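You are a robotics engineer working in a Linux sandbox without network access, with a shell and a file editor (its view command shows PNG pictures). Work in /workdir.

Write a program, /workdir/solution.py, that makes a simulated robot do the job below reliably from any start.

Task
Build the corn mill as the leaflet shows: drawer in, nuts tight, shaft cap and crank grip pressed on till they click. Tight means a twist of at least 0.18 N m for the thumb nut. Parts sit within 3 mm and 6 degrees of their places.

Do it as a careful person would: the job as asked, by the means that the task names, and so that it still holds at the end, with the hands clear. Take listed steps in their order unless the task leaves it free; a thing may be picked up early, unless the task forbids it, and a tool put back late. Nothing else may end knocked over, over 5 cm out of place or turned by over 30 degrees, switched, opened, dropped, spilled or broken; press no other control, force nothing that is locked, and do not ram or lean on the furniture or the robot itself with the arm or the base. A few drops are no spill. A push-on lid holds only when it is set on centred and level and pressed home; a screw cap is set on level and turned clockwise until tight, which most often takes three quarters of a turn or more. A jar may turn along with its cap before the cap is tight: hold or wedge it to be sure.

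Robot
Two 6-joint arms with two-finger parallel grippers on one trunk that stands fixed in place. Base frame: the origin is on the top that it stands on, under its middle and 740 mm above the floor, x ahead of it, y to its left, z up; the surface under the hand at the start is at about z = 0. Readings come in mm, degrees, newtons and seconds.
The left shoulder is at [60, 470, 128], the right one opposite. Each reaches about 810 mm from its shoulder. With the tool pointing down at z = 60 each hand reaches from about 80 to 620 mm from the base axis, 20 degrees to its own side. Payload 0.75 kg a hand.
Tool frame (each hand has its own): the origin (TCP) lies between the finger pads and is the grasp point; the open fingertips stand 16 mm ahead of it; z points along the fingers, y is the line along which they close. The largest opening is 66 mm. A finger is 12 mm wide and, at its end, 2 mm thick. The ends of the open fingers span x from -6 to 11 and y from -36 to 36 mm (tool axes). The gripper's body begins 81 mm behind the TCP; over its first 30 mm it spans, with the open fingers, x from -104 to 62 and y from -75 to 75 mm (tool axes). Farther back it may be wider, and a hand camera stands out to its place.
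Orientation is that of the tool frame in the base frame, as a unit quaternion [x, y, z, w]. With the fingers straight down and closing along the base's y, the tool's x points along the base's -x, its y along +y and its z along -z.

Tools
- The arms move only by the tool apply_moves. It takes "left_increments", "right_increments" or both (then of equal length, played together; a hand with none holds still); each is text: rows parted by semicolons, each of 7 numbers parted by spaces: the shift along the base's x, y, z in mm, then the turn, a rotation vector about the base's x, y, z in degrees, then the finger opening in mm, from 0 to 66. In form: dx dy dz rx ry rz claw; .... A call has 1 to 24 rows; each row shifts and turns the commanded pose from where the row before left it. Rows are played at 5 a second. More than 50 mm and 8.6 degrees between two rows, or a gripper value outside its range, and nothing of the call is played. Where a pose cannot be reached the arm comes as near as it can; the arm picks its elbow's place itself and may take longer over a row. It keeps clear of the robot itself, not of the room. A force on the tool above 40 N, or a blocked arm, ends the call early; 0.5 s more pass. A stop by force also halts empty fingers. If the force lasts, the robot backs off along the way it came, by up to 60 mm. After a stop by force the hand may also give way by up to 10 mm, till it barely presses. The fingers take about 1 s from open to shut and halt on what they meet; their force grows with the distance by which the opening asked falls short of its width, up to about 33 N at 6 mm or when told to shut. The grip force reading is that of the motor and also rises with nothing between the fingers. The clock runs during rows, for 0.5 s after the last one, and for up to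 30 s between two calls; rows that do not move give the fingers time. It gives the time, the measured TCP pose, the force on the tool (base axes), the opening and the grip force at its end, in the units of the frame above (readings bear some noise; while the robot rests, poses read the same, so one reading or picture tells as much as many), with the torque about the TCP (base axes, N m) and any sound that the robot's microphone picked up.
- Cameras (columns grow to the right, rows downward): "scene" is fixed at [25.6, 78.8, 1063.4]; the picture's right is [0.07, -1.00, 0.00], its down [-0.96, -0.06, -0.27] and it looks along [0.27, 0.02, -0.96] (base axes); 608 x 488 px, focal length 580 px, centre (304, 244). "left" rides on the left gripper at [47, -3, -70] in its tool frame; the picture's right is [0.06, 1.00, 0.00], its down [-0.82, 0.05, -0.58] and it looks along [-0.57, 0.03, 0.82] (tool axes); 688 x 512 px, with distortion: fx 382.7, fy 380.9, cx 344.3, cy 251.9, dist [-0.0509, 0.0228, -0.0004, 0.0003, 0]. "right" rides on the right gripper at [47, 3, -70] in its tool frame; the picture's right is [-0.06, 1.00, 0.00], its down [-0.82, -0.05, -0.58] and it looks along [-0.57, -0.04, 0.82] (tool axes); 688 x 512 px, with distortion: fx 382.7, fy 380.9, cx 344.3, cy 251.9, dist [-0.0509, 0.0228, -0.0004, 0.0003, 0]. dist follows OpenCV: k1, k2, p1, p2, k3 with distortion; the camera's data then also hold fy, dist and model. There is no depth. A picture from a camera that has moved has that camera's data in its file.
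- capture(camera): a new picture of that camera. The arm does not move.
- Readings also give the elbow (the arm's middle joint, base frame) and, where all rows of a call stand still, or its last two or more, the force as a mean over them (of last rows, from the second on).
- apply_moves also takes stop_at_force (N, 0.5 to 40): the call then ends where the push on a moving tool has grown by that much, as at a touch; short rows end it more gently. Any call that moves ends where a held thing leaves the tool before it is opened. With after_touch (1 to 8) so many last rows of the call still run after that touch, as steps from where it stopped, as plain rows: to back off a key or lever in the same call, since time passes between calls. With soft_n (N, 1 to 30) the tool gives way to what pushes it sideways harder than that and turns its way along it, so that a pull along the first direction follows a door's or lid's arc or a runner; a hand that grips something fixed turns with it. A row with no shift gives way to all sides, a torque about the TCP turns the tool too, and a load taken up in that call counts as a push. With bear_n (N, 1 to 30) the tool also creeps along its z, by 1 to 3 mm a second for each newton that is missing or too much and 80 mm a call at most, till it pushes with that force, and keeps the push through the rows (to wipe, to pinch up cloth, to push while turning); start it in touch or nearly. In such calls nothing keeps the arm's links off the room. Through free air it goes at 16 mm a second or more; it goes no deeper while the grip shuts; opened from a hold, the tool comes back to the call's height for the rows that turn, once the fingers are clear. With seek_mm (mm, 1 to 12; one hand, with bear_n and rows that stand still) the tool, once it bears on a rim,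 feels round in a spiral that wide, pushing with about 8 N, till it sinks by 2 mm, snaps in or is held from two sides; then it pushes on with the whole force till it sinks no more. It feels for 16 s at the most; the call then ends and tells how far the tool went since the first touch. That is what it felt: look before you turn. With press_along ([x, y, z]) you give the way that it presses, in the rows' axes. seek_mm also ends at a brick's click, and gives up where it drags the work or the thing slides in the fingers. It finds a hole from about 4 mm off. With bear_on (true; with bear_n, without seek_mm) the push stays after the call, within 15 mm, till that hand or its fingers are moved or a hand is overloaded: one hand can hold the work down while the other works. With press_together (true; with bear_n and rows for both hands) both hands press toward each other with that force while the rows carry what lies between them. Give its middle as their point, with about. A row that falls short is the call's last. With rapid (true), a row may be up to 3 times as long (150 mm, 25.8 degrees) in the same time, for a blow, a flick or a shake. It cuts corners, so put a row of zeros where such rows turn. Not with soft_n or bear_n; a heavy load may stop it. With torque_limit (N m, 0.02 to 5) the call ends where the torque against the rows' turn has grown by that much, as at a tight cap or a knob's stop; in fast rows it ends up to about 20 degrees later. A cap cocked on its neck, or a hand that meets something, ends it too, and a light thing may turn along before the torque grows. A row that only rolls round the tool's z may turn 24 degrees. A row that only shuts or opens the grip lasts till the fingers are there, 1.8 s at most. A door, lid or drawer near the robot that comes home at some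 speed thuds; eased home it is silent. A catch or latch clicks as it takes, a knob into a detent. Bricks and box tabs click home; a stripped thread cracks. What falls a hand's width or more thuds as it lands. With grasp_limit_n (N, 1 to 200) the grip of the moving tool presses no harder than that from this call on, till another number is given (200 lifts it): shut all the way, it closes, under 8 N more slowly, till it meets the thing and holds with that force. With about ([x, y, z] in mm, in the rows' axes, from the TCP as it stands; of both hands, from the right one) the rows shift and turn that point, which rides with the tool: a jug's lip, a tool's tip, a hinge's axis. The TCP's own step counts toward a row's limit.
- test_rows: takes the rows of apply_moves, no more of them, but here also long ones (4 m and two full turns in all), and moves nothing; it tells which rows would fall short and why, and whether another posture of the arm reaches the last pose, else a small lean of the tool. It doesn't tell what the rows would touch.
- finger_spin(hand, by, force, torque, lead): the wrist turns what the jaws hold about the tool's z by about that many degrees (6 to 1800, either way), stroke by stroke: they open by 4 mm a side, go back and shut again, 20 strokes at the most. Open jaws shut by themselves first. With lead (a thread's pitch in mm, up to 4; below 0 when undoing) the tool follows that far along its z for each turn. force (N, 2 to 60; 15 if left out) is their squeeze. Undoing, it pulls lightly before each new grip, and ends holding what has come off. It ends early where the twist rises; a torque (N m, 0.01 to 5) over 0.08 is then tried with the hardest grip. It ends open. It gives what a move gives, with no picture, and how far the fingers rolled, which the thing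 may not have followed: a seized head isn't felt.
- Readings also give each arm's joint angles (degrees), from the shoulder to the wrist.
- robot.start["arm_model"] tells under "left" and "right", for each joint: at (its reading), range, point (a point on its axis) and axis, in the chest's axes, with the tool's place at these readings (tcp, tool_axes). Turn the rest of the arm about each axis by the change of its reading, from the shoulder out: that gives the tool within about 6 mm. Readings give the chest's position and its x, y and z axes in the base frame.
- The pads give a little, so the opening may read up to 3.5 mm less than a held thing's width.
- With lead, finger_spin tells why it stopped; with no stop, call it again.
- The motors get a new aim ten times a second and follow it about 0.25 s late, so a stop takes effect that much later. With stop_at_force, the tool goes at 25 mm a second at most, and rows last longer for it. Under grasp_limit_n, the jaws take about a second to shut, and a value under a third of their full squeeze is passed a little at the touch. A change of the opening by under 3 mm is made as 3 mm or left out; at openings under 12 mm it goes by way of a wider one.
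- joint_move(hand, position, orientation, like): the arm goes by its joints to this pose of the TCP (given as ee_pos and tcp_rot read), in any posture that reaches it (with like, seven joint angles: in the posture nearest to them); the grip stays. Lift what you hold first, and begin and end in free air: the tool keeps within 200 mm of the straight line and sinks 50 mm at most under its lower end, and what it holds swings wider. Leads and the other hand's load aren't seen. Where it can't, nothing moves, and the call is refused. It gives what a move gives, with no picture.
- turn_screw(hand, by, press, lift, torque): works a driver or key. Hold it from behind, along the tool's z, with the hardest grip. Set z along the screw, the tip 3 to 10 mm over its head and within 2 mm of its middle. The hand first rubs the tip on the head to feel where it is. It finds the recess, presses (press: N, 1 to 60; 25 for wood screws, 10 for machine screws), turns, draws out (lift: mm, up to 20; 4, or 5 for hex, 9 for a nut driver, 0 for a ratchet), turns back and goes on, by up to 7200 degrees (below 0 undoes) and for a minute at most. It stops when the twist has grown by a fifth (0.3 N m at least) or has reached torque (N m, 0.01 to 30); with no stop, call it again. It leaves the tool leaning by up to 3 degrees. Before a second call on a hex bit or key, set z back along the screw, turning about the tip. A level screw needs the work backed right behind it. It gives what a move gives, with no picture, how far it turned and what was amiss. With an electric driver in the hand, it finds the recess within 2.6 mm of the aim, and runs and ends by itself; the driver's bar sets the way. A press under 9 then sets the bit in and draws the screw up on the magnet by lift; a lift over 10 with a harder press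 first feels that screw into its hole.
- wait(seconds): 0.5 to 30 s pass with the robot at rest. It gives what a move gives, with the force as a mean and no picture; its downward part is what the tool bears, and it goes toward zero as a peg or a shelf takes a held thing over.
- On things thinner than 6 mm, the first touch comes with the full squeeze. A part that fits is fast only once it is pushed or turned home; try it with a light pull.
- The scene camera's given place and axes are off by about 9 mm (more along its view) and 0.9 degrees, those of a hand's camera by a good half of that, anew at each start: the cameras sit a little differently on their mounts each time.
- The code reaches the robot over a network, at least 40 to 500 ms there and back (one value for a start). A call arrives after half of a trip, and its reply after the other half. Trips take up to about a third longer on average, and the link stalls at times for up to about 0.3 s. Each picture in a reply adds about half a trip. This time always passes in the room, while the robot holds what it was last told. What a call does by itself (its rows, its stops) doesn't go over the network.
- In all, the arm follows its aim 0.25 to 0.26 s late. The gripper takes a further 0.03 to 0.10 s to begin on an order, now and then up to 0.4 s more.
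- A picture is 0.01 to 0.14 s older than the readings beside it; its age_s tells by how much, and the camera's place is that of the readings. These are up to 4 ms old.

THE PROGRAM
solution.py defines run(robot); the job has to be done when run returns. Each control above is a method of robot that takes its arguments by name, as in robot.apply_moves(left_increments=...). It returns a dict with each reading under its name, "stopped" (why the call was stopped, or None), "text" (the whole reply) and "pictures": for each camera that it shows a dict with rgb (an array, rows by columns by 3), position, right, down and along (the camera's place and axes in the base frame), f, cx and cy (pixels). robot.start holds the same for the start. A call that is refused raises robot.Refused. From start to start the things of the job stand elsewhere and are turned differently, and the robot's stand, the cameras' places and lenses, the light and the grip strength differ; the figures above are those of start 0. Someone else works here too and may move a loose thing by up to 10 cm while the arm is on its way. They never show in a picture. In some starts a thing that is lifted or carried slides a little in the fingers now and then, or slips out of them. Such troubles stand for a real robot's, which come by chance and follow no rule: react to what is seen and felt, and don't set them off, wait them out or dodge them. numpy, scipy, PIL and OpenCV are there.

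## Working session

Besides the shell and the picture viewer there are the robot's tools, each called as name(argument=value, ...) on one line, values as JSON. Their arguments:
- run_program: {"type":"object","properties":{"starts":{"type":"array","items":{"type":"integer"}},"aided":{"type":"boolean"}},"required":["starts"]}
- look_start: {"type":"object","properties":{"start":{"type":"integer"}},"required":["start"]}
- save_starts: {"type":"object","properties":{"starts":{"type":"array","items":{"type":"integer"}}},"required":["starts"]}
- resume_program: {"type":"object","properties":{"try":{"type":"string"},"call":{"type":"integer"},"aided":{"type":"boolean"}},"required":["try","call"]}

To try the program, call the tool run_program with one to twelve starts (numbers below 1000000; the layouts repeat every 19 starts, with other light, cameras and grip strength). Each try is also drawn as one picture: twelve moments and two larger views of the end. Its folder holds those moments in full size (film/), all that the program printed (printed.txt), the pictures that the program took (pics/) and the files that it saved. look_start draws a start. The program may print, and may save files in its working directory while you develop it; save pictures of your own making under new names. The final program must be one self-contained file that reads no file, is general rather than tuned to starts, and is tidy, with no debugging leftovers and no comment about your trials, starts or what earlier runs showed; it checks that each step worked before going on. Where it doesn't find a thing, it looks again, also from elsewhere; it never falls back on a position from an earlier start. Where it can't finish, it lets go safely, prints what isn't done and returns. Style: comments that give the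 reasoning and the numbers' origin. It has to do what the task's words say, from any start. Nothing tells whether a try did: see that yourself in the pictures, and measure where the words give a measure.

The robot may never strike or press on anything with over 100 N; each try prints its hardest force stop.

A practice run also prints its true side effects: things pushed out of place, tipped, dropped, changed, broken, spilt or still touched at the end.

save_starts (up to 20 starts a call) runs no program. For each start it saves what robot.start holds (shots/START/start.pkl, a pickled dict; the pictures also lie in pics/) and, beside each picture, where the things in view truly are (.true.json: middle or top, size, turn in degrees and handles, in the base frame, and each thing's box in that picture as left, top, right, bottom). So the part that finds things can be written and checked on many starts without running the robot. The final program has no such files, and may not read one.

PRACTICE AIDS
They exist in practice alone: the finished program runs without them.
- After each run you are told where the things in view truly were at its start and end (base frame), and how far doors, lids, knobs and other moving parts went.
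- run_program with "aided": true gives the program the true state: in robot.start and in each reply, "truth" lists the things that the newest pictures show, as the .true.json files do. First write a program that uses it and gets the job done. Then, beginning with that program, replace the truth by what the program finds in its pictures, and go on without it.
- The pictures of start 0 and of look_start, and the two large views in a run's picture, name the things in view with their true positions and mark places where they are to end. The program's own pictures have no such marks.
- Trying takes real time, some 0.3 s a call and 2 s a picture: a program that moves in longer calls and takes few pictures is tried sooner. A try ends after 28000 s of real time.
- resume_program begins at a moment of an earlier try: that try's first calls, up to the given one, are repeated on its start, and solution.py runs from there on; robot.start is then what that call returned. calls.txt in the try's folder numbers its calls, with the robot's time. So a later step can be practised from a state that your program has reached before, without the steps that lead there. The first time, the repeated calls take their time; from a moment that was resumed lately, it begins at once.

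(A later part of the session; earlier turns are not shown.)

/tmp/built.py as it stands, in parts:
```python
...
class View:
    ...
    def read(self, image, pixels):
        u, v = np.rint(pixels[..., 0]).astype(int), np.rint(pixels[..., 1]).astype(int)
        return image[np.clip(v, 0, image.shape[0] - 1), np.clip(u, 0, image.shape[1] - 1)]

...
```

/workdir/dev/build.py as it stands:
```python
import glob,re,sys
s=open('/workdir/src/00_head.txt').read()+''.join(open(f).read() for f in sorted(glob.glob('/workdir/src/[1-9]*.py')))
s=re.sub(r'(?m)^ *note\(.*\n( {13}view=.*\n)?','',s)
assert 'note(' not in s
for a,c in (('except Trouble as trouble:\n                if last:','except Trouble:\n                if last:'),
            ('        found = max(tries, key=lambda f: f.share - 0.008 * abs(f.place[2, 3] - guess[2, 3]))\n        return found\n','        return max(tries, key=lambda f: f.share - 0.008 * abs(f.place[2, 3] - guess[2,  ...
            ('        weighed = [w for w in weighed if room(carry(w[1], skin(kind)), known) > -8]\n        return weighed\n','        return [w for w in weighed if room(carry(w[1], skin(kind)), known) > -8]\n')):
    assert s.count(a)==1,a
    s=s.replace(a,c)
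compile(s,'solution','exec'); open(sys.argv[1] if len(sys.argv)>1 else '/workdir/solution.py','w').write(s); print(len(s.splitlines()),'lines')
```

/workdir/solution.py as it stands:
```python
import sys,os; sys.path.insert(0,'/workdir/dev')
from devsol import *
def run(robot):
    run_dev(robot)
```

```bash
cd /workdir && sed -n 1720,2190p /tmp/built.py
```

```text
            HOPPER: ((0, 0, 14), 55.8, 27), PILLAR: ((0, 0, 50), 15.8, 3), NUT: ((0, 0, 10), 24.7, 22),
            COLLAR: ((0, 0, 11), 33.4, 35), GRIP: ((0, 0, 26), 30.0, 15), CAP: ((0, 0, 7), 18.0, 28),
            BRIDGE: ((0, 0, 6), 12.0, 45), CRANK: ((34, 0, 4), 11.0, 45)}
TWO_ENDED = (SPRING, RING, PILLAR, COLLAR, BRIDGE)    # these are the same either way up
# Steps from that point to others, by which a long part can be drawn out of a tight place.
CLEARING_STEPS = {SHAFT: np.outer((-10, 15, 40), UP), PILLAR: np.outer((-38, -11, 16), UP),
                  BRIDGE: np.outer((-40, 0, 40), heading(0)), CRANK: np.outer((-10, 25), heading(0))}


class Hands(Finder):
    def awkwardness(self, arm, tool, rise, width, blocks):
        """What speaks against working at this pose and `rise` above it: little room, a twisted
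        wrist, a stretched arm, a leaning hand, a miss there before. The weights only rank the
        choices: a millimetre of missing room counts as much as 6 degrees of lean."""
        high = drawn_back(tool, rise)
        if arm.joints_for(high) is None:
            return np.inf
        space = min(self.clear(arm, T, width, blocks) for T in (tool, high))
        if space < 1:
            return np.inf
        q, stretch = arm.joints_for(tool, 601.0), np.linalg.norm(carry(high, (0, 0, -200)) - arm.shoulder)
        return (2 * max(0, 10 - space) + abs(q[5]) / 25 + max(0, abs(q[5]) - 150) + abs(q[3]) / 6
                + max(0, stretch - 560) / 3 + (180 - lean_of(tool)) / 3 + 60 * arm.misses_at(tool))

    def can_take(self, arm, thing):
        blocks, tools = self.blocks(thing, *self.trays), (thing.place @ hold for hold in thing.kind.holds)
        return thing.upright and any(self.awkwardness(arm, T, hover(thing, T), opening(thing.kind), blocks) < np.inf
                                     for T in tools)

    def choose(self, arm, thing, places, rise, extra=lambda tool: 0):
        """The best way to hold a thing, given where it is and the places where it may go."""
        kind, blocks = thing.kind, self.blocks(thing, *self.trays)
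        costs, best = {}, (np.inf, None, None)
        for hold in kind.holds:
            tool = thing.place @ hold
            if (180 - lean_of(tool)) / 1.5 > best[0]:
                continue
            first = self.awkwardness(arm, tool, hover(thing, tool), opening(kind), blocks)
            for place in places if first < best[0] else ():
                tool = place @ hold
                key = tuple(np.round(tool[:3].ravel(), 1))
                if key not in costs:
                    costs[key] = self.awkwardness(arm, tool, rise, kind.width + 9, blocks) + extra(tool)
                if first + costs[key] < best[0]:
                    best = (first + costs[key], hold, place)
        if best[1] is None:
            raise Trouble(f"the {arm.hand} hand finds no way to take the {kind.name}")
        return best[1:]

    def take(self, arm, thing, hold, widths, rise):
        """Come down `rise` mm with open fingers and close them on a thing, whose width lies
        between two values."""
        goal, claw = thing.place @ hold, arm.claw
        try:
            arm.settle(drawn_back(goal, rise - 6), within=1.5, tries=3)
            arm.go(drawn_back(goal, 3), 12)
            arm.settle(goal, within=0.9, tries=4)
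            closed = arm.grip(0)
            # The pads give by up to 3.5 mm, and the parts' widths are known to about 1 mm.
            if not max(0.8, min(widths) - 4.8) < closed < max(widths) + 4:
                arm.misses.append(goal)
                arm.grip(claw)
                arm.go(drawn_back(goal, rise), 20)
                raise Trouble(f"the fingers closed to {closed:.1f} mm on the {thing.kind.name}")
        except Trouble:
            if not thing.fitted:
                thing.lose()
            raise
        # Closing centres the thing between the pads.
        arm.held, arm.hold = thing, inverse(arm.tool) @ thing.place
        arm.hold[1, 3] = inverse(hold)[1, 3]
        thing.rest, thing.seat = thing.rest if thing.fitted else thing.place, None

    def pick(self, arm, thing, hold):
        """Take a standing part and lift it clear of the tray's pegs."""
        kind = thing.kind
        rise = hover(thing, thing.place @ hold)
        above = drawn_back(thing.place @ hold, rise)
        self.clear_for(arm)
        # Fingers that are nearly shut would hide most of a thing that is held by its wall.
        wide = kind.width < 5 and self.clear(arm, above, 66, self.blocks()) > 5
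        self.travel(arm, above, 66 if wide else opening(kind))
        if not self.sight(snap(arm), thing):
            thing.lose()
            raise Trouble(f"the {kind.name} is no longer where it was")
        if arm.claw != opening(kind):
            arm.grip(opening(kind))
        self.take(arm, thing, hold, [kind.width], rise)
        arm.go(shifted(thing.place @ hold, 24 * UP), 15)

    def let_go(self, arm, rise):
        thing, tool = arm.held, arm.tool
        thing.place = tool @ arm.hold
        arm.relax()
        arm.grip(arm.width + 12)
        arm.held = None
        back = tool @ pose(at=(0, 0, -55))
        if thing.kind is HOPPER and arm.claw > 50 and arm.joints_for(back, 601.0) is not None:
            # It was held round its neck, and fingers that rose from there would tip the funnel over.
            arm.go(back, 15)
            tool, rise = back, rise - 30
        while rise > 0 and arm.joints_for(drawn_back(tool, rise), 601.0) is None:
            rise -= 5
        arm.go(drawn_back(tool, max(rise, 0)), 20)

    def put(self, arm, place):
        """Stand the held thing on the table."""
        thing = arm.held
        thing.rest = place
        self.travel(arm, shifted(place, 14 * UP) @ inverse(arm.hold))
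        self.sight_held(snap(arm))
        goal = place @ inverse(arm.hold)
        arm.go(shifted(goal, 5 * UP), 15)
        arm.advance(goal, -UP, 2.5, 4.0, press=True)
        thing.place = place
        self.let_go(arm, hover(thing, goal))
        thing.place = shifted(place, (thing.at - place[:3, 3]) * (1, 1, 0))

    def spots(self, mill_at, blocks):
        """Points of the table that both hands reach, and what speaks against each as a place to
        hand over, with the mill at mill_at: a long reach, little room, the mill under the arm."""
        points = grid(range(105, 340, 15), range(-90, 100, 15))
        reach = np.max([np.linalg.norm((points - arm.shoulder)[:, :2], axis=1) for arm in self.arms], axis=0)
        space = table_room(points, blocks)
        to_mill = (np.asarray(mill_at)[..., None, :] - points)[..., :2]
        to_shoulder = unit((self.left.shoulder - points)[:, :2])
        beside = np.abs(to_mill[..., 0] * to_shoulder[:, 1] - to_mill[..., 1] * to_shoulder[:, 0])
        apart = np.linalg.norm(to_mill, axis=-1)
        cost = ((reach - 470) / 2 + 2 * np.maximum(0, reach - 530)
                + np.maximum(0, 65 - space) + np.maximum(0, 190 - apart))
        return points, cost + np.maximum(0, 100 - beside) / 3 + 999 * ((space < 35) | (apart < 135))

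    def set_down(self, arm):
        """Get rid of a held part, if it can be done where it stood last. Should it have swung
        too far in the fingers to be stood up, it is laid down as it hangs."""
        thing, blocks = arm.held, self.blocks()
        mill_at = self.mill.haunt[:3] if self.mill.place is None else self.mill.at
        points, costs = self.spots(mill_at, self.blocks(self.mill))
        options = [(0.0, thing.rest)]
        for more, rot in ((30, thing.rest[:3, :3]), (200, (arm.tool @ arm.hold)[:3, :3])):
            for k, yaw in itertools.product(np.argsort(costs)[:24:4], range(0, 360, 30)):
                place = upright(*points[k], yaw) @ resting(thing.kind, rot)
                if room(carry(place, skin(thing.kind)), blocks) > 10:
                    options.append((more + costs[k] / 5, place))
        blocks = self.blocks(*self.trays)
        _, place = min(options,
                       key=lambda o: o[0] + self.awkwardness(arm, o[1] @ inverse(arm.hold), 20, arm.width + 12, blocks))
        self.put(arm, place)
        if lean_of(place) > 3:
            thing.lose()

    def lower(self, arm):
        """The last resort: bring a held part straight down till it bears on something, and let go."""
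        foot = carry(arm.tool @ arm.hold, skin(arm.held.kind))[:, 2].min()
        arm.advance(shifted(arm.tool, -foot * UP), -UP, 4.0, 5.0, press=True)
        self.let_go(arm, 40)

    def hand_over(self, thing):
        """The right hand stands a part on the table where the left hand can take it."""
        blocks = self.blocks(thing)
        points, costs = self.spots(self.mill.at, self.blocks(thing, self.mill))
        for k in np.argsort(costs)[:24:3]:
            places = [upright(*points[k], yaw) for yaw in range(0, 360, 15)]
            places = [T for T in places if room(carry(T, skin(thing.kind)), blocks) > 15 and (
                thing.kind.round or all(self.left.joints_for(T @ hold) is not None for hold in thing.kind.holds))]
            try:
                hold, place = self.choose(self.right, thing, places, 35)
                self.choose(self.left, Thing(thing.kind, place), [place], 0)
            except Trouble:
                continue
            self.pick(self.right, thing, hold)
            return self.put(self.right, place)
        raise Trouble(f"there is no place to hand over the {thing.kind.name}")

    def headroom(self, tool, width):
        """How far the hand, from a little above its fingertips on, stays over table and trays."""
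        points = hand_skin(round(width))
        points = carry(tool, points[points[:, 2] < -12])
        return min(points[:, 2].min(), room(points, np.vstack([tray.blocks() for tray in self.trays])))

    def righting_holds(self, kind, place):
        """The ways to take a fallen part: the tool's pose, the level axis about which the part has
        to be turned up, and how far the hand leans about that axis against the turn."""
        middle = carry(place, RIGHTING[kind][0])
        if lean_of(place) < 160:
            axes = [unit(np.cross(place[:3, 2], UP))]
        else:
            axes = [heading(a) for a in (range(0, 360, 30) if kind.round else yaw_of(place) + np.array([0, 180]))]
        # A round part is taken across its axis, so the hand can lean; a long one only from above.
        for axis, lean, side in itertools.product(axes, (0, 15, 25, 35, 43) if kind.round else (0,), (-90, 90)):
            yaw = bearing(axis) + side + 90 * (not kind.round)
            tool = self.reaching(middle, turn(-lean * axis) @ pinch((0, 0, 0), yaw)[:3, :3])
            # The hopper's funnel is in the way of fingers that come from its side.
            if kind is not HOPPER or tool[:3, 2] @ place[:3, 2] > -0.45:
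                yield tool, axis, lean, side

    def reaching(self, point, rot):
        """The pose of a hand, turned so, whose fingertips reach 7 mm past a point, or as far as
        the table lets them."""
        tool = pose(rot, point) @ pose(at=(-3.5, 0, -9))
        lowest = carry(tool, [(-2, 0, 16), (9, 0, 16)])[:, 2].min()
        return shifted(tool, UP * max(0.0, self.floor(point[None])[0] + 2 - lowest))

    def low_awkwardness(self, arm, tool, rise, claw, blocks):
        return self.awkwardness(arm, tool, rise, claw, blocks) if self.headroom(tool, claw) > 4 else np.inf

    def lay_down(self, arm, thing, hold, rot, claw, next_holds=()):
        """The cost and the hand's pose of the easiest way to bring a held part, turned so, just over
        the table at a free spot; one of next_holds, if any are given, has to be possible there."""
        kind, blocks = thing.kind, self.blocks(thing)
        points, costs = self.spots(self.mill.at, self.blocks(thing, self.mill))
        costs = costs + 3 * np.maximum(0, 85 - table_room(points, blocks))
        place, options = resting(kind, rot), [(np.inf, None)]
        place = shifted(place, UP * max(0.0, 3 - carry(place @ hold, hand_skin(round(claw)))[:, 2].min()))
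        place = shifted(place, -carry(place, LOOKS[kind][2]) * (1, 1, 0))
        for k, yaw in itertools.product(np.argsort(costs)[:21:5], range(0, 360, 30)):
            there = upright(*points[k], yaw) @ place
            if room(carry(there, skin(kind)), blocks) > 10:
                rise = hover(Thing(kind, there), there @ hold) + 10
                cost = self.low_awkwardness(arm, there @ hold, rise, claw, blocks) + costs[k] / 5
                if next_holds and cost < np.inf:
                    cost += min([200] + [self.low_awkwardness(arm, there @ other, 30, claw, blocks)
                                         for other in next_holds])
                options.append((cost, there @ hold))
        return min(options, key=lambda option: option[0])

    def righting_plans(self, arm, thing, place):
        """Ever better plans that turn a part, lying at this place, most nearly by a quarter turn
        toward upright: cost, that place, the part's width, the hand's poses to take and to leave it."""
        kind, loose = thing.kind, self.blocks(thing, *self.trays)
        _, width, slack = RIGHTING[kind]
        need, best, known, claw = min(lean_of(place), 96.0), np.inf, {}, min(66.0, width + 17)
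        for tool, axis, lean, side in self.righting_holds(kind, place):
            first = self.low_awkwardness(arm, tool, hover(thing, tool), claw, loose)
            for angle in {min(need, lean + more) for more in (30, 40, 47, 53)}:
                cost = first + 2 * (need - angle)
                if cost < best and need - angle <= slack + 6 * (need > 95.9):
                    key = (lean, side, angle, kind.round or round(bearing(axis)))
                    if key not in known:
                        known[key] = self.lay_down(arm, thing, inverse(place) @ tool,
                                                   turn(angle * axis) @ place[:3, :3], claw)
                    if cost + known[key][0] < best:
                        best = cost + known[key][0]
                        yield best, place, [width], tool, known[key][1]

    def clearing_plans(self, arm, thing):
        """Plans, as above, that take a part anyhow and only carry it to where there is more room."""
        kind, place, loose = thing.kind, thing.place, self.blocks(thing, *self.trays)
        points, ways = carry(place, skin(kind)), []
        middles = [carry(place, np.add(RIGHTING[kind][0], step)) for step in CLEARING_STEPS.get(kind, [0])]
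        for middle, yaw, lean in itertools.product(middles, range(0, 360, 15), (0, 20, -20, 40, -40)):
            near = points[np.abs((points - middle) @ heading(yaw)) < 30]
            width = max(np.ptp(near @ heading(yaw + 90)), RIGHTING[kind][1])
            if width < RIGHTING[kind][1] + 15:
                tool = self.reaching(middle, pinch((0, 0, 0), yaw, lean)[:3, :3])
                cost = self.low_awkwardness(arm, tool, hover(thing, tool), min(66.0, width + 17), loose)
                ways.append((cost + width, tool, width))
        leaning = [] if thing.upright else [way[0] for way in self.righting_holds(kind, place)
                                            if way[2] > 30 or not kind.round]
        after = [inverse(place) @ tool for tool in leaning[:4]]
        for first, tool, width in sorted(ways, key=lambda way: way[0])[:3]:
            cost, leave = self.lay_down(arm, thing, inverse(place) @ tool, place[:3, :3], min(66.0, width + 17), after)
            if first + cost < np.inf:
                yield first + cost, place, [8.0, width], tool, leave

    def make_room(self, thing):
        """Stand a loose part that hems this one in aside, at a free spot away from the mill."""
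        trays = np.vstack([tray.blocks() for tray in self.trays])
        others = [t for t in self.parts if t is not thing and not t.fitted]
        apart = {other: table_room(carry(other.place, skin(other.kind)), thing.blocks()).min() for other in others}
        for other, arm in itertools.product(sorted(others, key=apart.get), self.arms):
            if apart[other] < 45 and self.can_take(arm, other):
                points = other.at * (1, 1, 0) + grid(range(-180, 181, 20), range(-180, 181, 20))
                wide = np.linalg.norm(skin(other.kind)[:, :2], axis=1).max()
                costs = (np.linalg.norm(points - other.at, axis=1) / 4
                         + np.maximum(0, 330 - np.linalg.norm(points - self.mill.at, axis=1))
                         + 3 * np.maximum(0, wide + 60 - table_room(points, self.blocks(other, *self.trays))))
                # Not on a tray's rim, nor out beyond the right tray, where a cloth lies.
                costs += 999 * ((np.abs(table_room(points, trays)) < wide + 12)
                                | (points[:, 1] < self.trays[0].at[1] - 110))
                points[:, 2] = self.floor(points)
                places = [upright(*points[k], yaw_of(other.place)) for k in np.argsort(costs)[:12]]
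                hold, place = self.choose(arm, other, places, 30)
                self.pick(arm, other, hold)
                return self.put(arm, place)
        raise Trouble(f"the {thing.kind.name} cannot be taken where it is")

    def right_up(self, thing):
        """Turn a fallen part by up to a quarter turn toward upright and set it down again, or at
        least get it out of a place that is too tight for that."""
        kind, plans = thing.kind, []
        arms = [arm for arm in self.arms if arm.range_to(thing.at) < 680 and kind in RIGHTING]
        if not thing.upright:
            places = [thing.place] + [thing.place @ pose(turn([180, 0, 0]), kind.height * UP)] * (kind in TWO_ENDED)
            plans = [(*plan, arm)
                     for arm in arms for place in places for plan in self.righting_plans(arm, thing, place)]
        plans = plans or [(*plan, arm) for arm in arms for plan in self.clearing_plans(arm, thing)]
        if not plans:
            return self.make_room(thing)
        _, thing.place, widths, tool, leave, arm = min(plans, key=lambda plan: plan[0])
        hold = inverse(thing.place) @ tool
        self.clear_for(arm)
        view = self.look_at(arm, carry(thing.place, LOOKS[kind][2]), 0, 125)
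        if view is not None and not self.sight(view, thing):
            thing.lose()
            raise Trouble(f"the {kind.name} is no longer where it lay")
        rise = hover(thing, thing.place @ hold)
        self.travel(arm, drawn_back(thing.place @ hold, rise), min(66.0, max(widths) + 17))
        self.take(arm, thing, hold, widths, rise)
        arm.go(shifted(arm.tool, 24 * UP), 15)
        self.put(arm, leave @ inverse(hold))
        thing.lose()


# ------------------------------------------------------------------------------- placing the body

def beyond(excess):
    return (excess > 0) * (2500 + 150 * excess)


class Stand(Hands):
    """Brings the body to where the left hand can work on it from straight above."""

    slides = 0    # how often it has been slid for the present purpose

    def plan_stand(self, with_lane, gain):
        """The points over which to slide the body to the best stand. That is 300 to 370 mm from
        the left shoulder, near a place for handing over and, at first, has a free lane in front
        of its opening. The drawer passes over the trays' rims, so those may lie in the lane."""
        arm, now = self.left, self.mill.place
        fitted = [part for part in self.parts if part.fitted]
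        blocks = self.blocks(self.mill, *fitted)
        xs, ys = (now[k, 3] + 8 * np.arange(np.ceil((a - now[k, 3]) / 8), (b - now[k, 3]) / 8)
                  for k, a, b in ((0, 100, 560), (1, -140, 400)))
        stands = grid(xs, ys)
        outline = np.vstack([skin(MILL)[::2]]
                            + [carry(part.seat, skin(DRAWER))[::2] for part in fitted if part.kind is DRAWER])
        outline = cv2.convexHull(outline[:, :2].astype(np.float32))[:, 0]
        foot = np.vstack([np.linspace(a, b, 1 + int(np.linalg.norm(b - a) / 14), False)
                          for a, b in zip(outline, np.roll(outline, 1, 0))])
        space = np.min([table_room(stands + now[:3, :2] @ p, blocks) for p in foot], axis=0)

        reach = np.linalg.norm((stands - arm.shoulder)[:, :2], axis=1)
        moved = np.linalg.norm((stands - now[:3, 3])[:, :2], axis=1)
        cost = 3 * np.maximum(0, reach - 370) + 3 * np.maximum(0, 300 - reach) + 0.3 * moved + gain * (moved > 1)
        cost += self.spots(stands, blocks)[1].min(axis=1) + 2 * np.maximum(0, 30 - space)
        # What is beyond a limit costs much, yet is still better than giving up.
        cost += beyond(12 - space) * (moved > 1) + beyond(reach - (520 if with_lane else 420))
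        if with_lane:
            drawer = next(part for part in self.parts if part.kind is DRAWER)
            beside = self.blocks(self.mill, drawer, *self.trays)
            lane = np.min([table_room(stands + now[:3, :3] @ p, beside)
                           for p in grid(range(-52, 53, 26), range(-225, -64, 20))], axis=0)
            hand = np.linalg.norm((stands + now[:3, :3] @ (0, -195, 0) - arm.shoulder)[:, :2], axis=1)
            cost += 4 * np.maximum(0, 30 - lane) + 2 * np.maximum(0, hand - 500)
            cost += beyond(10 - lane) + beyond(np.abs(hand - 387) - 168)    # the hand works from 219 to 555 mm out

        least, chart = min(space[moved.argmin()] - 2, 12), space.reshape(len(xs), len(ys)).astype(np.float32)
        regions = cv2.connectedComponents((chart >= least).astype(np.uint8), connectivity=4)[1].ravel()
        cost += 99999 * (regions != regions[moved.argmin()])

        def free(a, b):
            cells = (np.linspace(a, b, 30)[..., :2] - (xs[0], ys[0])) / 8
            return cv2.remap(chart, cells[..., ::-1].reshape(30, -1, 2).astype(np.float32), None, cv2.INTER_LINEAR,
                             borderMode=cv2.BORDER_REPLICATE).min(axis=0) >= least

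        corners = stands[free(now[:3, 3], stands) & (space > 12)]
        for k in np.argsort(cost)[:300]:
            if cost[k] > 9000:
                break
            if free(now[:3, 3], stands[k]).all():
                return [stands[k]] if moved[k] > 1 else []
            through = corners[free(corners, stands[k])] if len(corners) else corners
            if len(through):
                detour = np.linalg.norm(through - now[:3, 3], axis=1) + np.linalg.norm(through - stands[k], axis=1)
                return [through[(detour - 3 * np.minimum(table_room(through, blocks), 120)).argmin()], stands[k]]
        raise Trouble("there is no free place for the mill")

    def way_down(self, tool):
        """Poses by which the open hand comes down round a post, from above the rods' tops. A
        stretched arm cannot hold it upright so high. Drawn in, a finger would run against the
        post, so the hand leans out about its fingertips, which gains 3.8 mm a degree."""
        arm, stops = self.left, []
        tilt = np.cross(heading(bearing(tool[:3, 3] - arm.shoulder)), UP)
        for high in (shifted(tool, rise * UP) for rise in (110, 60, 35, 12)):
            leaned = (nudged(high, np.r_[0, 0, 0, lean * tilt], carry(high, (3.5, 0, 16))) for lean in range(0, 25, 2))
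            stops.append(next((T for T in leaned if arm.joints_for(T) is not None), high))
        return stops

    def grasp_to_slide(self, way):
        """The tool pose, in the body's frame, the post that it takes and the opening to come with.
        That is the pin, or a rod where the pin is out of reach. The hand stands upright and closes
        along the pull: so the pads cannot slip off, and they keep the body from tipping."""
        arm, mill, best = self.left, self.mill, (np.inf,)
        for x, claw in ((0, 26), (ROD, 40), (-ROD, 40)):    # between the rods there is little room
            rods = mill.blocks()[[k for k, at in ((4, ROD), (5, -ROD)) if at != x]]
            blocks = np.vstack([rods, self.blocks(mill)])
            for lean, yaw in itertools.product((0, 8, 16), (*range(-120, -59, 10), *range(60, 121, 10))):
                tool = pinch(carry(mill.place, (x, 0, 90 + lean / 3)), bearing(way) + yaw, lean)
                cost = abs(x) + abs(abs(yaw) - 90) + 3 * lean
                if cost < best[0] and self.clear(arm, tool, claw, blocks) > 2.5:
                    stops = self.way_down(tool)
                    cost += abs(arm.joints_for(tool, 601.0)[5]) / 10 + 60 * sum(map(arm.misses_at, stops + [tool]))
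                    if cost < best[0] and all(self.clear(arm, T, claw, blocks) > 2.5 for T in stops):
                        best = (cost, inverse(mill.place) @ tool, x, claw)
        if best[0] == np.inf:
            raise Trouble("the mill's body is out of reach")
        return best[1:]

    def pull(self, tool, way):
        """Draw the gripped post along a way, from the pose at which it was taken."""
        arm, lead, along, stopped = self.left, np.array([0, 0, 8.0]), unit(way), True
        for _ in range(30):
            gone = arm.tool[:3, 3] - tool[:3, 3]
            left = (way - gone) @ along
            if left < 6 or gone[2] > 9 or arm.width < 3:
                break
            # The hand draws up by some 10 N, which eases the friction, and its order runs ahead.
            if stopped:
                arm.move(shifted(tool, gone * (1, 1, 0) + lead[2] * UP), 8, learn=False)
            aim = tool[:3, 3] + along * (gone @ along + min(left, 20))
            stopped = arm.move(pose(tool[:3, :3], aim + lead), 6, learn=False)
            miss = (aim - arm.tool[:3, 3]) * (1, 1, 0)
            lead = lead + np.clip(0.6 * miss, -8, 8) * (not stopped)
            lead[2] = np.clip(lead[2] + 0.4 * (arm.force[2] + 11), 0, 18)
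        moved = (arm.tool[:3, 3] - tool[:3, 3]) * (1, 1, 0)
        self.put_mill(shifted(self.mill.place, moved))
        arm.go(shifted(tool, moved), 10, learn=False)
        arm.relax()

    def slide_mill(self, to):
        """The body weighs some 2.5 kg, too much to lift, so it is drawn over the table."""
        arm, mill = self.left, self.mill
        grasp, post, claw = self.grasp_to_slide(to - mill.at)
        self.clear_for(arm)
        self.travel(arm, self.way_down(mill.place @ grasp)[0], claw)
        self.mill_picture(arm)
        tool, way = mill.place @ grasp, (to - mill.at) * (1, 1, 0)
        way *= min(1.0, (90 if post else 140) / np.linalg.norm(way))    # it turns as it goes, most when drawn by a rod
        self.mark = None
        try:
            for stop in self.way_down(tool)[1:]:
                arm.go(stop, 20)
            arm.settle(tool, within=1.5, tries=3)
            if not 4 < arm.grip(0) < 13:
                arm.misses.append(tool)
                raise Trouble("the fingers did not close on the mill's post")
            self.pull(tool, way)
        finally:
            # Whatever has happened, the fingers have to leave the post the way they came.
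            arm.grip(claw + 4)
            for stop in self.way_down(pose(tool[:3, :3], (*arm.tool[:2, 3], tool[2, 3])))[::-1]:
                if stop[2, 3] > arm.tool[2, 3] + 15:
                    arm.go(stop, 25)
        view = self.look_at(arm, mill.at + 60 * UP, 0, 215)
        if view is not None:
            turned = [nudged(mill.place, np.r_[np.zeros(5), yaw], carry(mill.place, (post, 0, 0)))
                      for yaw in range(-85, 86, 5)]
            self.put_mill(levelled(max((slide(view, BODY, T, 12, blur=2) for T in turned), key=lambda t: t[1])[0], 0.0))
        if view is None or not self.sight_mill(view, True):
            self.lose_mill()
            raise Trouble("the mill is not seen after sliding it")

    def place_mill(self, with_lane):
        # The longer it takes, the more a stand has to gain over the present one.
        while self.slides < 14:
            stops = self.plan_stand(with_lane, 60 * 1.7 ** max(0, self.slides - 1))
            if not stops:
                return
            self.slides += 1
            self.slide_mill(stops[0])
```

```bash
cd /workdir && sed -n 2190,2669p /tmp/built.py
```

```text
            self.slide_mill(stops[0])


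# ---------------------------------------------------------------------------------------- the job

DRAWER_SEAT = upright(0, -17.5, 13.3)
SHAFT_TOP = 216.0     # with the shaft on its spring
CRANK_YAW = -30.0     # in the leaflet's view from above it points 30 degrees to the front of the bridge
# Sideways offsets (mm) to try, one after the other, when a hole does not take its pin.
PROBES = [np.zeros(3)] * 2 + [r * heading(a + 20 * r)
                              for r, step in ((1.2, 90), (2.4, 60)) for a in range(0, 360, step)]


def at(x, z, yaw=0.0):
    return upright(x, 0, z, yaw)


class Job(Stand):
    def ready(self, thing):
        """See to it that a part stands where the left hand can take it."""
        for last in [False] * 5 + [True]:
            for part in [thing] + self.parts:
                if part.place is None:
                    self.search(part.haunt[:3] * (1, 1, 0))
            takers = [arm for arm in self.arms if self.can_take(arm, thing)]
            if takers or thing.fitted:
                break
            if last:
                raise Trouble(f"the {thing.kind.name} cannot be stood up")
            self.right_up(thing)
        if self.right in takers and (self.left not in takers or self.left.range_to(thing.at) > 560):
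            self.hand_over(thing)

    def seat(self, thing, seat):
        thing.seat, thing.place = seat, self.mill.place @ seat

    # The drawer

    def pusher(self, y):
        """The easiest pose with the fingertips in front of the drawer's knob and just above its foot."""
        blocks = self.blocks(*self.trays, *(part for part in self.parts if part.kind is DRAWER))
        tools = [pinch(carry(self.mill.place, (0, y, 30)), yaw_of(self.mill.place) + 90 + yaw)
                 for yaw in (0, 180, 90, -90)]
        costs = [self.awkwardness(self.left, tool, 30, 0, blocks) + 8 * k for k, tool in enumerate(tools)]
        if min(costs) == np.inf:
            raise Trouble("the left hand cannot get in front of the drawer")
        return tools[int(np.argmin(costs))]

    def front_picture(self):
        """A picture of the mill's front from as straight before it as the wrist can turn."""
        arm, knob = self.left, carry(self.mill.place, (0, -80, 10))
        for aside in (0, 25, -25, 50, -50, 70, -70):
            toward = yaw_of(self.mill.place) + 90 + aside
            point = knob - 30 * heading(toward)
            side = wrap(toward - bearing(point - arm.shoulder))
            view = self.look_at(arm, point, side, 125) if abs(side) < 160 else None
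            if view is not None:
                return self.checked(view)
        raise Trouble("the mill's front cannot be looked at")

    def feed_drawer(self, drawer):
        """Hold the drawer by its front wall and feed it into the opening, which leaves it only 2 mm
        all round, out of the camera's sight. So it goes in askew, an upper corner first, with 6 to
        8 mm of room. That corner is then borne against the opening's, where it stays while the
        drawer is set straight. The deck stops the inner finger when 34 mm are still to go."""
        arm = self.left

        def inside(depth, out=-2.0, askew=0.0):
            aside = np.interp(out, (-6, -3, 1.5), (-8, -3, 1.5))
            corner = pose(turn([0, 0, 6 * askew]) @ turn([-10 * askew, 0, 0]), (53.3 + aside, depth - 65, 66 + out))
            return self.mill.place @ corner @ pose(at=(-51, -70.5, -49))

        def feed(stage, pace):
            # Friction alone holds the hand back by 7 mm at most.
            goal = inside(*stage) @ inverse(arm.hold)
            arm.go(goal, pace, learn=False)
            if (goal - arm.tool)[:3, 3] @ self.mill.place[:3, 1] > 11:
                raise Trouble("the drawer has run against the rim of its opening")

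        self.ready(drawer)
        self.place_mill(True)
        self.front_picture()
        hold, _ = self.choose(arm, drawer, [inside(-14, -6, 1)], 40)
        self.pick(arm, drawer, hold)
        self.travel(arm, shifted(inside(-16, -6, 1), 30 * UP) @ inverse(arm.hold))
        self.check_held(snap(arm))
        arm.go(inside(-12, -6, 1) @ inverse(arm.hold), 15)
        arm.settle(inside(-8, -6, 1) @ inverse(arm.hold), carry(arm.hold, (51, 70, 49)), 0.9, 5)
        try:
            for stage in ((7, -6, 1), (7, 3, 1), (12, 3, 0.6), (18, 2, 0.3), (28, 0, 0), (22, -2, 0)):
                feed(stage, 8)
            # If it is in, the opening's sides keep the wrist from swinging it, and that joint lags.
            lags = []
            for angle in (4, -8, 4):
                arm.roll(angle, 2)
                lags.append(arm.order[5] - arm.q[5])
            if lags[0] - lags[1] < 1.2:
                raise Trouble("the drawer has not found its opening")
            for depth in (45, 65, 84):
                feed((depth, -2.5), 12)
        except Trouble:
            # It has to be out from under the deck before the hand may rise.
            if arm.held is not None:
                arm.misses.append(inside(-14, -6, 1) @ hold)
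                arm.go(inside(-25, -3) @ inverse(arm.hold), 10, learn=False)
            raise
        self.let_go(arm, 50)
        self.seat(drawer, shifted(DRAWER_SEAT, (0, -36, 0)))

    def drawer_gap(self, drawer):
        """Measure how far the drawer stands out of its opening; None if it is not seen there."""
        view, offs = self.front_picture(), np.arange(-3, 100, 0.5)
        places = [self.mill.place @ shifted(DRAWER_SEAT, (0, -off, 0)) for off in offs]
        k, score = self.best_of(view, drawer, places)
        # The empty opening has much the same edges, but no brass knob.
        knob = view.read(view.coloured(BRASS), view.project(carry(places[k], circle(0, -63, 30, 5)))).mean()
        if score < (0.3 if knob > 0.4 else 0.5):
            return None
        self.seat(drawer, shifted(DRAWER_SEAT, (0, -offs[k] * (offs[k] > 2.5), 0)))
        return offs[k]

    def close_drawer(self, drawer):
        """Push the drawer home by its knob with the shut fingers; tell whether it is then seen there."""
        arm = self.left
        for give in (6.0, 9.0, 12.0):
            start = drawer.seat[1, 3] - 98
            tool, inward = self.pusher(start), self.mill.place[:3, 1]
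            self.travel(arm, tool, 0)
            arm.advance(shifted(tool, (-96 - start) * inward), inward, 6.0, give, press=True, learn=False)
            arm.go(shifted(arm.tool, 15 * UP - 20 * inward), 20)
            off = self.drawer_gap(drawer)
            if off is None or off <= 2.5:
                return off is not None
        raise Trouble("the drawer does not close")

    def put_drawer_in(self, drawer):
        if drawer.place is None and np.linalg.norm(drawer.haunt[:2] - self.mill.at[:2]) < 130:
            self.drawer_gap(drawer)    # lost so near, it may be in the opening
        if not drawer.fitted:
            self.feed_drawer(drawer)
        if not self.close_drawer(drawer):
            drawer.lose()
            raise Trouble("the drawer is not seen in its opening")
        self.slides = 0

    def check_drawer(self, drawer):
        off = self.drawer_gap(drawer)
        if off is None or off > 1.5 and not self.close_drawer(drawer):
            raise Trouble("the drawer is not seen in its opening")

    def place_body(self, drawer):
        self.place_mill(False)
        # Sliding shakes the drawer out by some millimetres. Where loose parts keep the hand from
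        # it now, that is left for the last step.
        if self.slides:
            with contextlib.suppress(Trouble):
                self.check_drawer(drawer)

    # Parts that go on from above

    def thread(self, seat, gate):
        """Bring the held part's hole over the tip of a pin, at the height `gate`, and down past it."""
        arm, above = self.left, gate - seat[2, 3]
        for probe in PROBES:
            self.check_held(self.mill_picture(arm))
            goal = shifted(self.mill.place @ seat, probe) @ inverse(arm.hold)
            arm.settle(shifted(goal, (above + 3) * UP), arm.hold[:3, 3], 0.6, 7)
            left = arm.advance(shifted(goal, (above - 8) * UP), -UP, 2.5, 7.0, learn=False)
            if left < 2:
                return
            arm.go(shifted(goal, (above + 8) * UP), 10, learn=False)
        self.mark = None
        raise Trouble(f"the {arm.held.kind.name} does not go over its pin")

    def bring(self, thing, seat, gates, cost=lambda tool: 0.0):
        """Fetch a part and lower it over the pins' tips, at the heights `gates`, onto a seat in the
        mill. Tell that seat, turned as the part has been set on."""
        arm = self.left
        self.ready(thing)
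        places = [self.mill.place @ seat @ upright(0, 0, 0, yaw) for yaw in np.arange(0, 360, thing.kind.period)]
        inward, rise = self.mill.at - places[0][:3, 3], gates[0] - seat[2, 3] + 10

        def costs(tool):
            # Off the middle, the camera should look toward the mill so as to see enough of it.
            away = abs(wrap(bearing(-tool[:3, 0]) - bearing(inward))) if np.hypot(*inward[:2]) > 20 else 0.0
            return cost(tool) + away / 8

        hold, place = self.choose(arm, thing, places, rise, costs)
        seat = inverse(self.mill.place) @ place
        self.pick(arm, thing, hold)
        self.travel(arm, shifted(self.mill.place @ seat, rise * UP) @ inverse(arm.hold))
        for gate in gates:
            goal = shifted(self.mill.place @ seat, (gate - seat[2, 3] + 10) * UP) @ inverse(arm.hold)
            if arm.tool[2, 3] > goal[2, 3] + 8:
                arm.go(goal, 12, learn=False)
            self.thread(seat, gate)
        goal = self.mill.place @ seat @ inverse(arm.hold)
        if arm.tool[2, 3] > goal[2, 3] + 14:
            arm.go(shifted(goal, 8 * UP), 10, learn=False)
        # A hole that bears against one side of its pin may catch on a step of it.
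        for probe in PROBES[1:7]:
            left = arm.advance(shifted(goal, probe), -UP, 3.0, 8.0, learn=False)
            if left < 5:
                break
            arm.go(shifted(goal, (left + 4) * UP), 10, learn=False)
        return seat

    def height_on_pin(self, thing, seat, share=0.33):
        """How far a part is seen above a seat; None if it is not on that pin. One picture that shows
        it down there is enough; what seems amiss in one is looked at from other sides."""
        arm, height = self.left, None
        self.seat(thing, seat)
        for side in (None, 0, 50, -50):
            view = snap(arm) if side is None else self.look_at(arm, thing.at + thing.kind.height * UP / 2, side, 150)
            if view is None:
                continue
            found = self.sight_fitted(self.checked(view), thing)
            if found.share > share and found.count > 8:
                height = found.place[2, 3] - thing.at[2]
                if height < 3.6:
                    return 0.0
        if height is None:
            thing.lose()
        else:
            self.seat(thing, shifted(seat, height * UP))
        return height

    def check_seat(self, thing, seat):
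        if self.height_on_pin(thing, seat) != 0:
            raise Trouble(f"the {thing.kind.name} is not seen on its seat")

    def stack(self, thing, seat, gates, fall=0.0, cost=lambda tool: 0.0):
        """Set a part on. Where the hand cannot follow it right down, it slides the last `fall` mm."""
        lost_there = thing.place is None and np.linalg.norm(thing.haunt[:2] - (self.mill.place @ seat)[:2, 3]) < 25
        if (lost_there or thing.fitted) and self.height_on_pin(thing, seat, 0.5 if lost_there else 0.33) == 0:
            return
        seat = shifted(self.bring(thing, shifted(seat, fall * UP), gates, cost), -fall * UP)
        self.let_go(self.left, 30)
        self.check_seat(thing, seat)

    def screw_on(self, nut, seat):
        """The nut slides down its rod till 7 mm above the bridge, where it takes the thread, of
        about 1.1 mm pitch. From there it is turned by strokes of the wrist, some seven of them."""
        arm, claw = self.left, NUT.width + 13
        if not nut.fitted or nut.seat[2, 3] > seat[2, 3] + 10:
            self.stack(nut, shifted(seat, 7 * UP), [ROD_TOP], 2, lambda tool: 99 * (180 - lean_of(tool)))

        def over(yaw, rise=0.0):
            # The fingertips stay 9 mm above the bridge, on which they must not catch.
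            return pointing(carry(self.mill.place @ seat, (0, 0, 25 + rise)), yaw)

        def take_nut(roll):
            # A nut held off the wrist's axis drags the whole mill along, so each grip is aimed anew.
            arm.roll(facing - arm.q[5])
            self.mill_picture(arm)
            arm.roll(roll - arm.q[5])
            miss = arm.settle(over(bearing(-arm.tool[:3, 0])), (0, 0, 10), 0.6, 6)
            self.mark = None
            if miss > 3 or abs(arm.grip(0) - NUT.width) > 3.5:
                arm.grip(claw)
                raise Trouble("the fingers did not close on the thumb nut")

        def free_nut():
            # The open hand spins back above the nut, where a finger cannot catch on it.
            arm.relax()
            arm.grip(claw)
            arm.settle(over(bearing(-arm.tool[:3, 0]), 11), within=2.5, tries=3)

        def holds_twist():
            # 0.18 N m is asked; about 0.06 of the reading is the wrist's own friction.
            twists = []
            while len(twists) < 18 and max(twists, default=0) < 0.33:
                arm.roll(-2, 2)
                twists.append(arm.twist)
            return max(twists) > 0.27

        inward = bearing(self.mill.at - nut.at)
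        yaw = min((inward + aside for aside in (0, 20, -20)),
                  key=lambda a: self.awkwardness(arm, over(a), 20, claw, self.blocks(nut)))
        self.travel(arm, over(yaw, 20), claw)
        arm.go(over(yaw, 10), 12)
        facing = arm.q[5]
        for _ in range(13):
            take_nut(166)
            # The wrist runs on for 0.25 s after a stop. At 40 degrees a second the pads bear that.
            stopped = arm.roll(-166 - arm.q[5], 8, torque_limit=0.12)
            free_nut()
            if stopped:
                take_nut(np.clip(facing, -110, 160))
                tight = holds_twist()
                free_nut()
                if tight:
                    break
        else:
            raise Trouble("the thumb nut turns without getting tight")
        arm.roll(facing - arm.q[5])
        arm.go(shifted(arm.tool, 14 * UP), 20)
        self.check_seat(nut, seat)

    def fit_crank(self, crank, seat):
        """The crank's hexagon has only 2 degrees of play. So it is borne down on the shaft's and
        turned till it drops on, within a sixth of a turn; then both are turned to their place."""
        arm = self.left
        rest = shifted(seat, 19 * UP) @ upright(0, 0, 0, -30)

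        def wound_up(tool):
            # The wrist needs room to turn on either way.
            q = arm.joints_for(tool, 601.0)
            return 0 if q is None else max(0, abs(q[5]) - 80)

        def aim(yaw, z):
            return self.mill.place @ seat @ upright(0, 0, z, yaw) @ inverse(arm.hold)

        def height():
            return (inverse(self.mill.place @ seat) @ arm.tool @ arm.hold)[2, 3]

        self.bring(crank, rest, [SHAFT_TOP], wound_up)
        for yaw in (*range(-30, 41, 5), *range(35, -41, -5)):
            arm.go(aim(yaw, 9), 5, learn=False)
            if height() < 13.5:
                break
        else:
            raise Trouble("the crank does not drop on the shaft's hexagon")
        left = arm.advance(aim(yaw, 0), -UP, 3.0, 8.0, learn=False)
        if left > 5:
            raise Trouble("the crank sticks on the shaft")
        arm.go(aim(0, 1), 10, learn=False)
        self.check_held(self.mill_picture(arm))
        arm.go(aim(0, 1), 10, learn=False)
        self.let_go(arm, 30)
        self.check_seat(crank, seat)

    def measure_crank(self, crank):
        """The crank turns freely with the shaft and sags on it, so it is measured whenever that
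        counts. Tell where the tip of its pin is in the mill."""
        for side in (0, 45, -45):
            view = self.look_at(self.left, carry(crank.place, (THROW / 2, 0, 8)), side, 125)
            if view is None:
                continue
            self.checked(view)
            places = [crank.place @ upright(0, 0, 0, yaw) for yaw in range(-180, 180, 2)]
            guess, behind = places[self.best_of(view, crank, places)[0]], self.screens(view, crank)
            found = fit([view], CRANK.shape, guess, doubt_at(guess, guess, (0.5, 0.5, 1.0), (1.0, 2.5, 3.0)),
                        behind, (5, 3, 2))
            seen = inverse(self.mill.place) @ found.place
            if found.share > 0.4 and found.count > 25:
                self.seat(crank, at(0, crank.seat[2, 3], yaw_of(seen)))
                return carry(seen, (THROW, 0, 24))
        raise Trouble("the crank is not seen on the shaft")

    def press_on(self, thing, seat, gate, sag):
        """Set a push fit on its pin, which gives way by up to `sag` mm, and press it till it snaps."""
        arm = self.left

        def press(goal):
            snaps = arm.snaps
            for depth in range(3, 37, 3):    # about 3 N harder each time; push fits take up to 25 N
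                stopped = arm.move(shifted(goal, -depth * UP), 10, learn=False)
                thing.snapped = arm.snaps > snaps
                if thing.snapped or stopped or arm.tool[2, 3] < goal[2, 3] - sag:
                    break

        if not thing.snapped:
            seat = shifted(self.bring(thing, shifted(seat, 2 * UP), [gate]), -2 * UP)
            press(self.mill.place @ seat @ inverse(arm.hold))
            self.let_go(arm, 30)
            self.seat(thing, seat)
        if not thing.snapped:
            # It slides between the pads before it snaps, so the shut fingertips press on its top.
            self.mill_picture(arm)
            tool = pinch(thing.at + thing.kind.height * UP, bearing(-arm.tool[:3, 0]))
            self.travel(arm, shifted(tool, 12 * UP), 0)
            arm.settle(shifted(tool, 6 * UP), (3.5, 0, 16), 0.8)
            press(tool)
            arm.go(shifted(tool, 15 * UP), 15, learn=False)
        if not thing.snapped:
            raise Trouble(f"the {thing.kind.name} does not snap on")

    def press_grip_on(self, grip, crank):
        if not grip.snapped:
            self.ready(grip)
            x, y, tip = self.measure_crank(crank)
            self.press_on(grip, upright(x, y, tip - 16), tip, 13)

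    def turn_crank(self, grip, crank):
        """Should the pressing have turned the crank, lead it back by its grip."""
        arm = self.left
        for _ in range(4):
            x, y, tip = self.measure_crank(crank)
            self.seat(grip, upright(x, y, tip - 16))
            off = wrap(CRANK_YAW - yaw_of(crank.seat))
            if abs(off) < 1.3:    # 1.8 mm at the grip
                return
            hold, _ = self.choose(arm, grip, [grip.place], 20, lambda tool: 99 * (180 - lean_of(tool)))
            tool = grip.place @ hold
            self.travel(arm, drawn_back(tool, hover(grip, tool)), opening(GRIP))
            arm.settle(tool, within=0.9, tries=4)
            arm.grip(0)
            for angle in np.linspace(0, off, 2 + int(abs(off) / 6))[1:]:
                goal = nudged(tool, np.r_[np.zeros(5), angle], self.mill.at)
                arm.go(pose(tool[:3, :3], goal[:3, 3]), 6, learn=False)
            arm.settle(pose(tool[:3, :3], goal[:3, 3]), within=0.7, tries=4)
            arm.relax()
            arm.grip(opening(GRIP))
            arm.go(shifted(arm.tool, 35 * UP), 20)
        raise Trouble("the crank does not stay at its angle")

    # The whole

    def steps(self):
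        """The steps in the leaflet's order. The seats' heights add up from the deck and the parts' own.
        The spring and the ring burr slide the last way alone, as fingers would meet the deck's collar."""
        (drawer, spring, shaft, ring, hopper, pillar, other_pillar,
         bridge, nut, other_nut, collar, crank, grip, cap) = self.parts
        return [("find the parts", self.find_all),
                ("put the drawer in", self.put_drawer_in, drawer),
                ("place the body", self.place_body, drawer),
                ("set the spring on", self.stack, spring, at(0, 76), [PIN_TOP], 9),
                ("set the burr shaft on", self.stack, shaft, at(0, 90), [PIN_TOP]),
                ("set the ring burr on", self.stack, ring, at(0, 76), [SHAFT_TOP, 117], 23),
                ("set the hopper on", self.stack, hopper, at(0, 86), [SHAFT_TOP, 116]),
                ("set the first pillar on", self.stack, pillar, at(ROD, 76), [ROD_TOP]),
                ("set the second pillar on", self.stack, other_pillar, at(-ROD, 76), [ROD_TOP]),
                ("set the bridge on", self.stack, bridge, at(0, 154), [SHAFT_TOP, ROD_TOP]),
                ("tighten the first nut", self.screw_on, nut, at(ROD, 166)),
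                ("tighten the second nut", self.screw_on, other_nut, at(-ROD, 166)),
                ("set the collar on", self.stack, collar, at(0, 166), [SHAFT_TOP]),
                ("set the crank on", self.fit_crank, crank, at(0, 188, CRANK_YAW)),
                ("press the shaft cap on", self.press_on, cap, at(0, 206), SHAFT_TOP, 4),
                ("press the crank grip on", self.press_grip_on, grip, crank),
                ("turn the crank to its place", self.turn_crank, grip, crank),
                ("see that the drawer has stayed in", self.check_drawer, drawer)]

    def recover(self):
        """Empty both hands, lift them, and see to it that the mill's place is known."""
        for arm in self.arms:
            if arm.held is not None:
                self.set_down(arm)
            self.rise(arm)
        if self.mill.place is not None and self.mark is None and not self.study_mill(self.left, (0, 45), True):
            self.lose_mill()
        if self.mill.place is None:
            self.find_mill()

    def attempt(self, step, *arguments):
        """Do a step; after a mishap clear up and begin it anew, up to six times in all."""
        for last in [False] * 5 + [True]:
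            try:
                self.recover()
                return step(*arguments)
            except Trouble:
                if last:
                    raise

    def park(self):
        """Leave both hands empty and well clear of the mill; tell whether that could be done."""
        for empty in (self.set_down, self.lower, self.lower):
            with contextlib.suppress(Trouble):
                for arm in self.arms:
                    if arm.held is not None:
                        empty(arm)
                for arm in self.arms:
                    self.clear_for(arm)
                return True
        return False


def run(robot):
    job = Job(robot)
    steps = job.steps()
    try:
        while steps:
            job.attempt(*steps[0][1:])
            steps.pop(0)
        print("The mill is built.")
    except Trouble as trouble:
        print(f"Stopped, since {trouble}. Not done: " + "; ".join(step[0] for step in steps) + ".")
    finally:
        if not job.park():
            print("The hands could not be parked.")
```

```bash
cd /workdir && python3 dev/build.py && cmp solution.py /tmp/built.py && head -8 solution.py && python3 -c "import ast;ast.parse(open('solution.py').read())" && grep -nE "open\(|import |print\(|pickle|truth" solution.py; cp solution.py /tmp/final_candidate_041.py
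```

```text
2669 lines
"""Builds the hand corn mill in the order of its leaflet.

The hand cameras find and measure all things by fitting the edges of solid models, whose sizes
were measured from pictures of the parts. The mill's body serves as a landmark on which each arm
learns the errors of its readings. The body is slid to where the left hand can work on it from
straight above; the right hand brings over the parts that the left one cannot reach. Each step is
checked by sight, touch or sound, and is begun anew when a part has slipped, fallen or been moved.
"""
9:import contextlib
10:import functools
11:import itertools
13:import cv2
14:import numpy as np
15:from scipy.spatial.transform import Rotation
2664:        print("The mill is built.")
2666:        print(f"Stopped, since {trouble}. Not done: " + "; ".join(step[0] for step in steps) + ".")
2669:            print("The hands could not be parked.")
```

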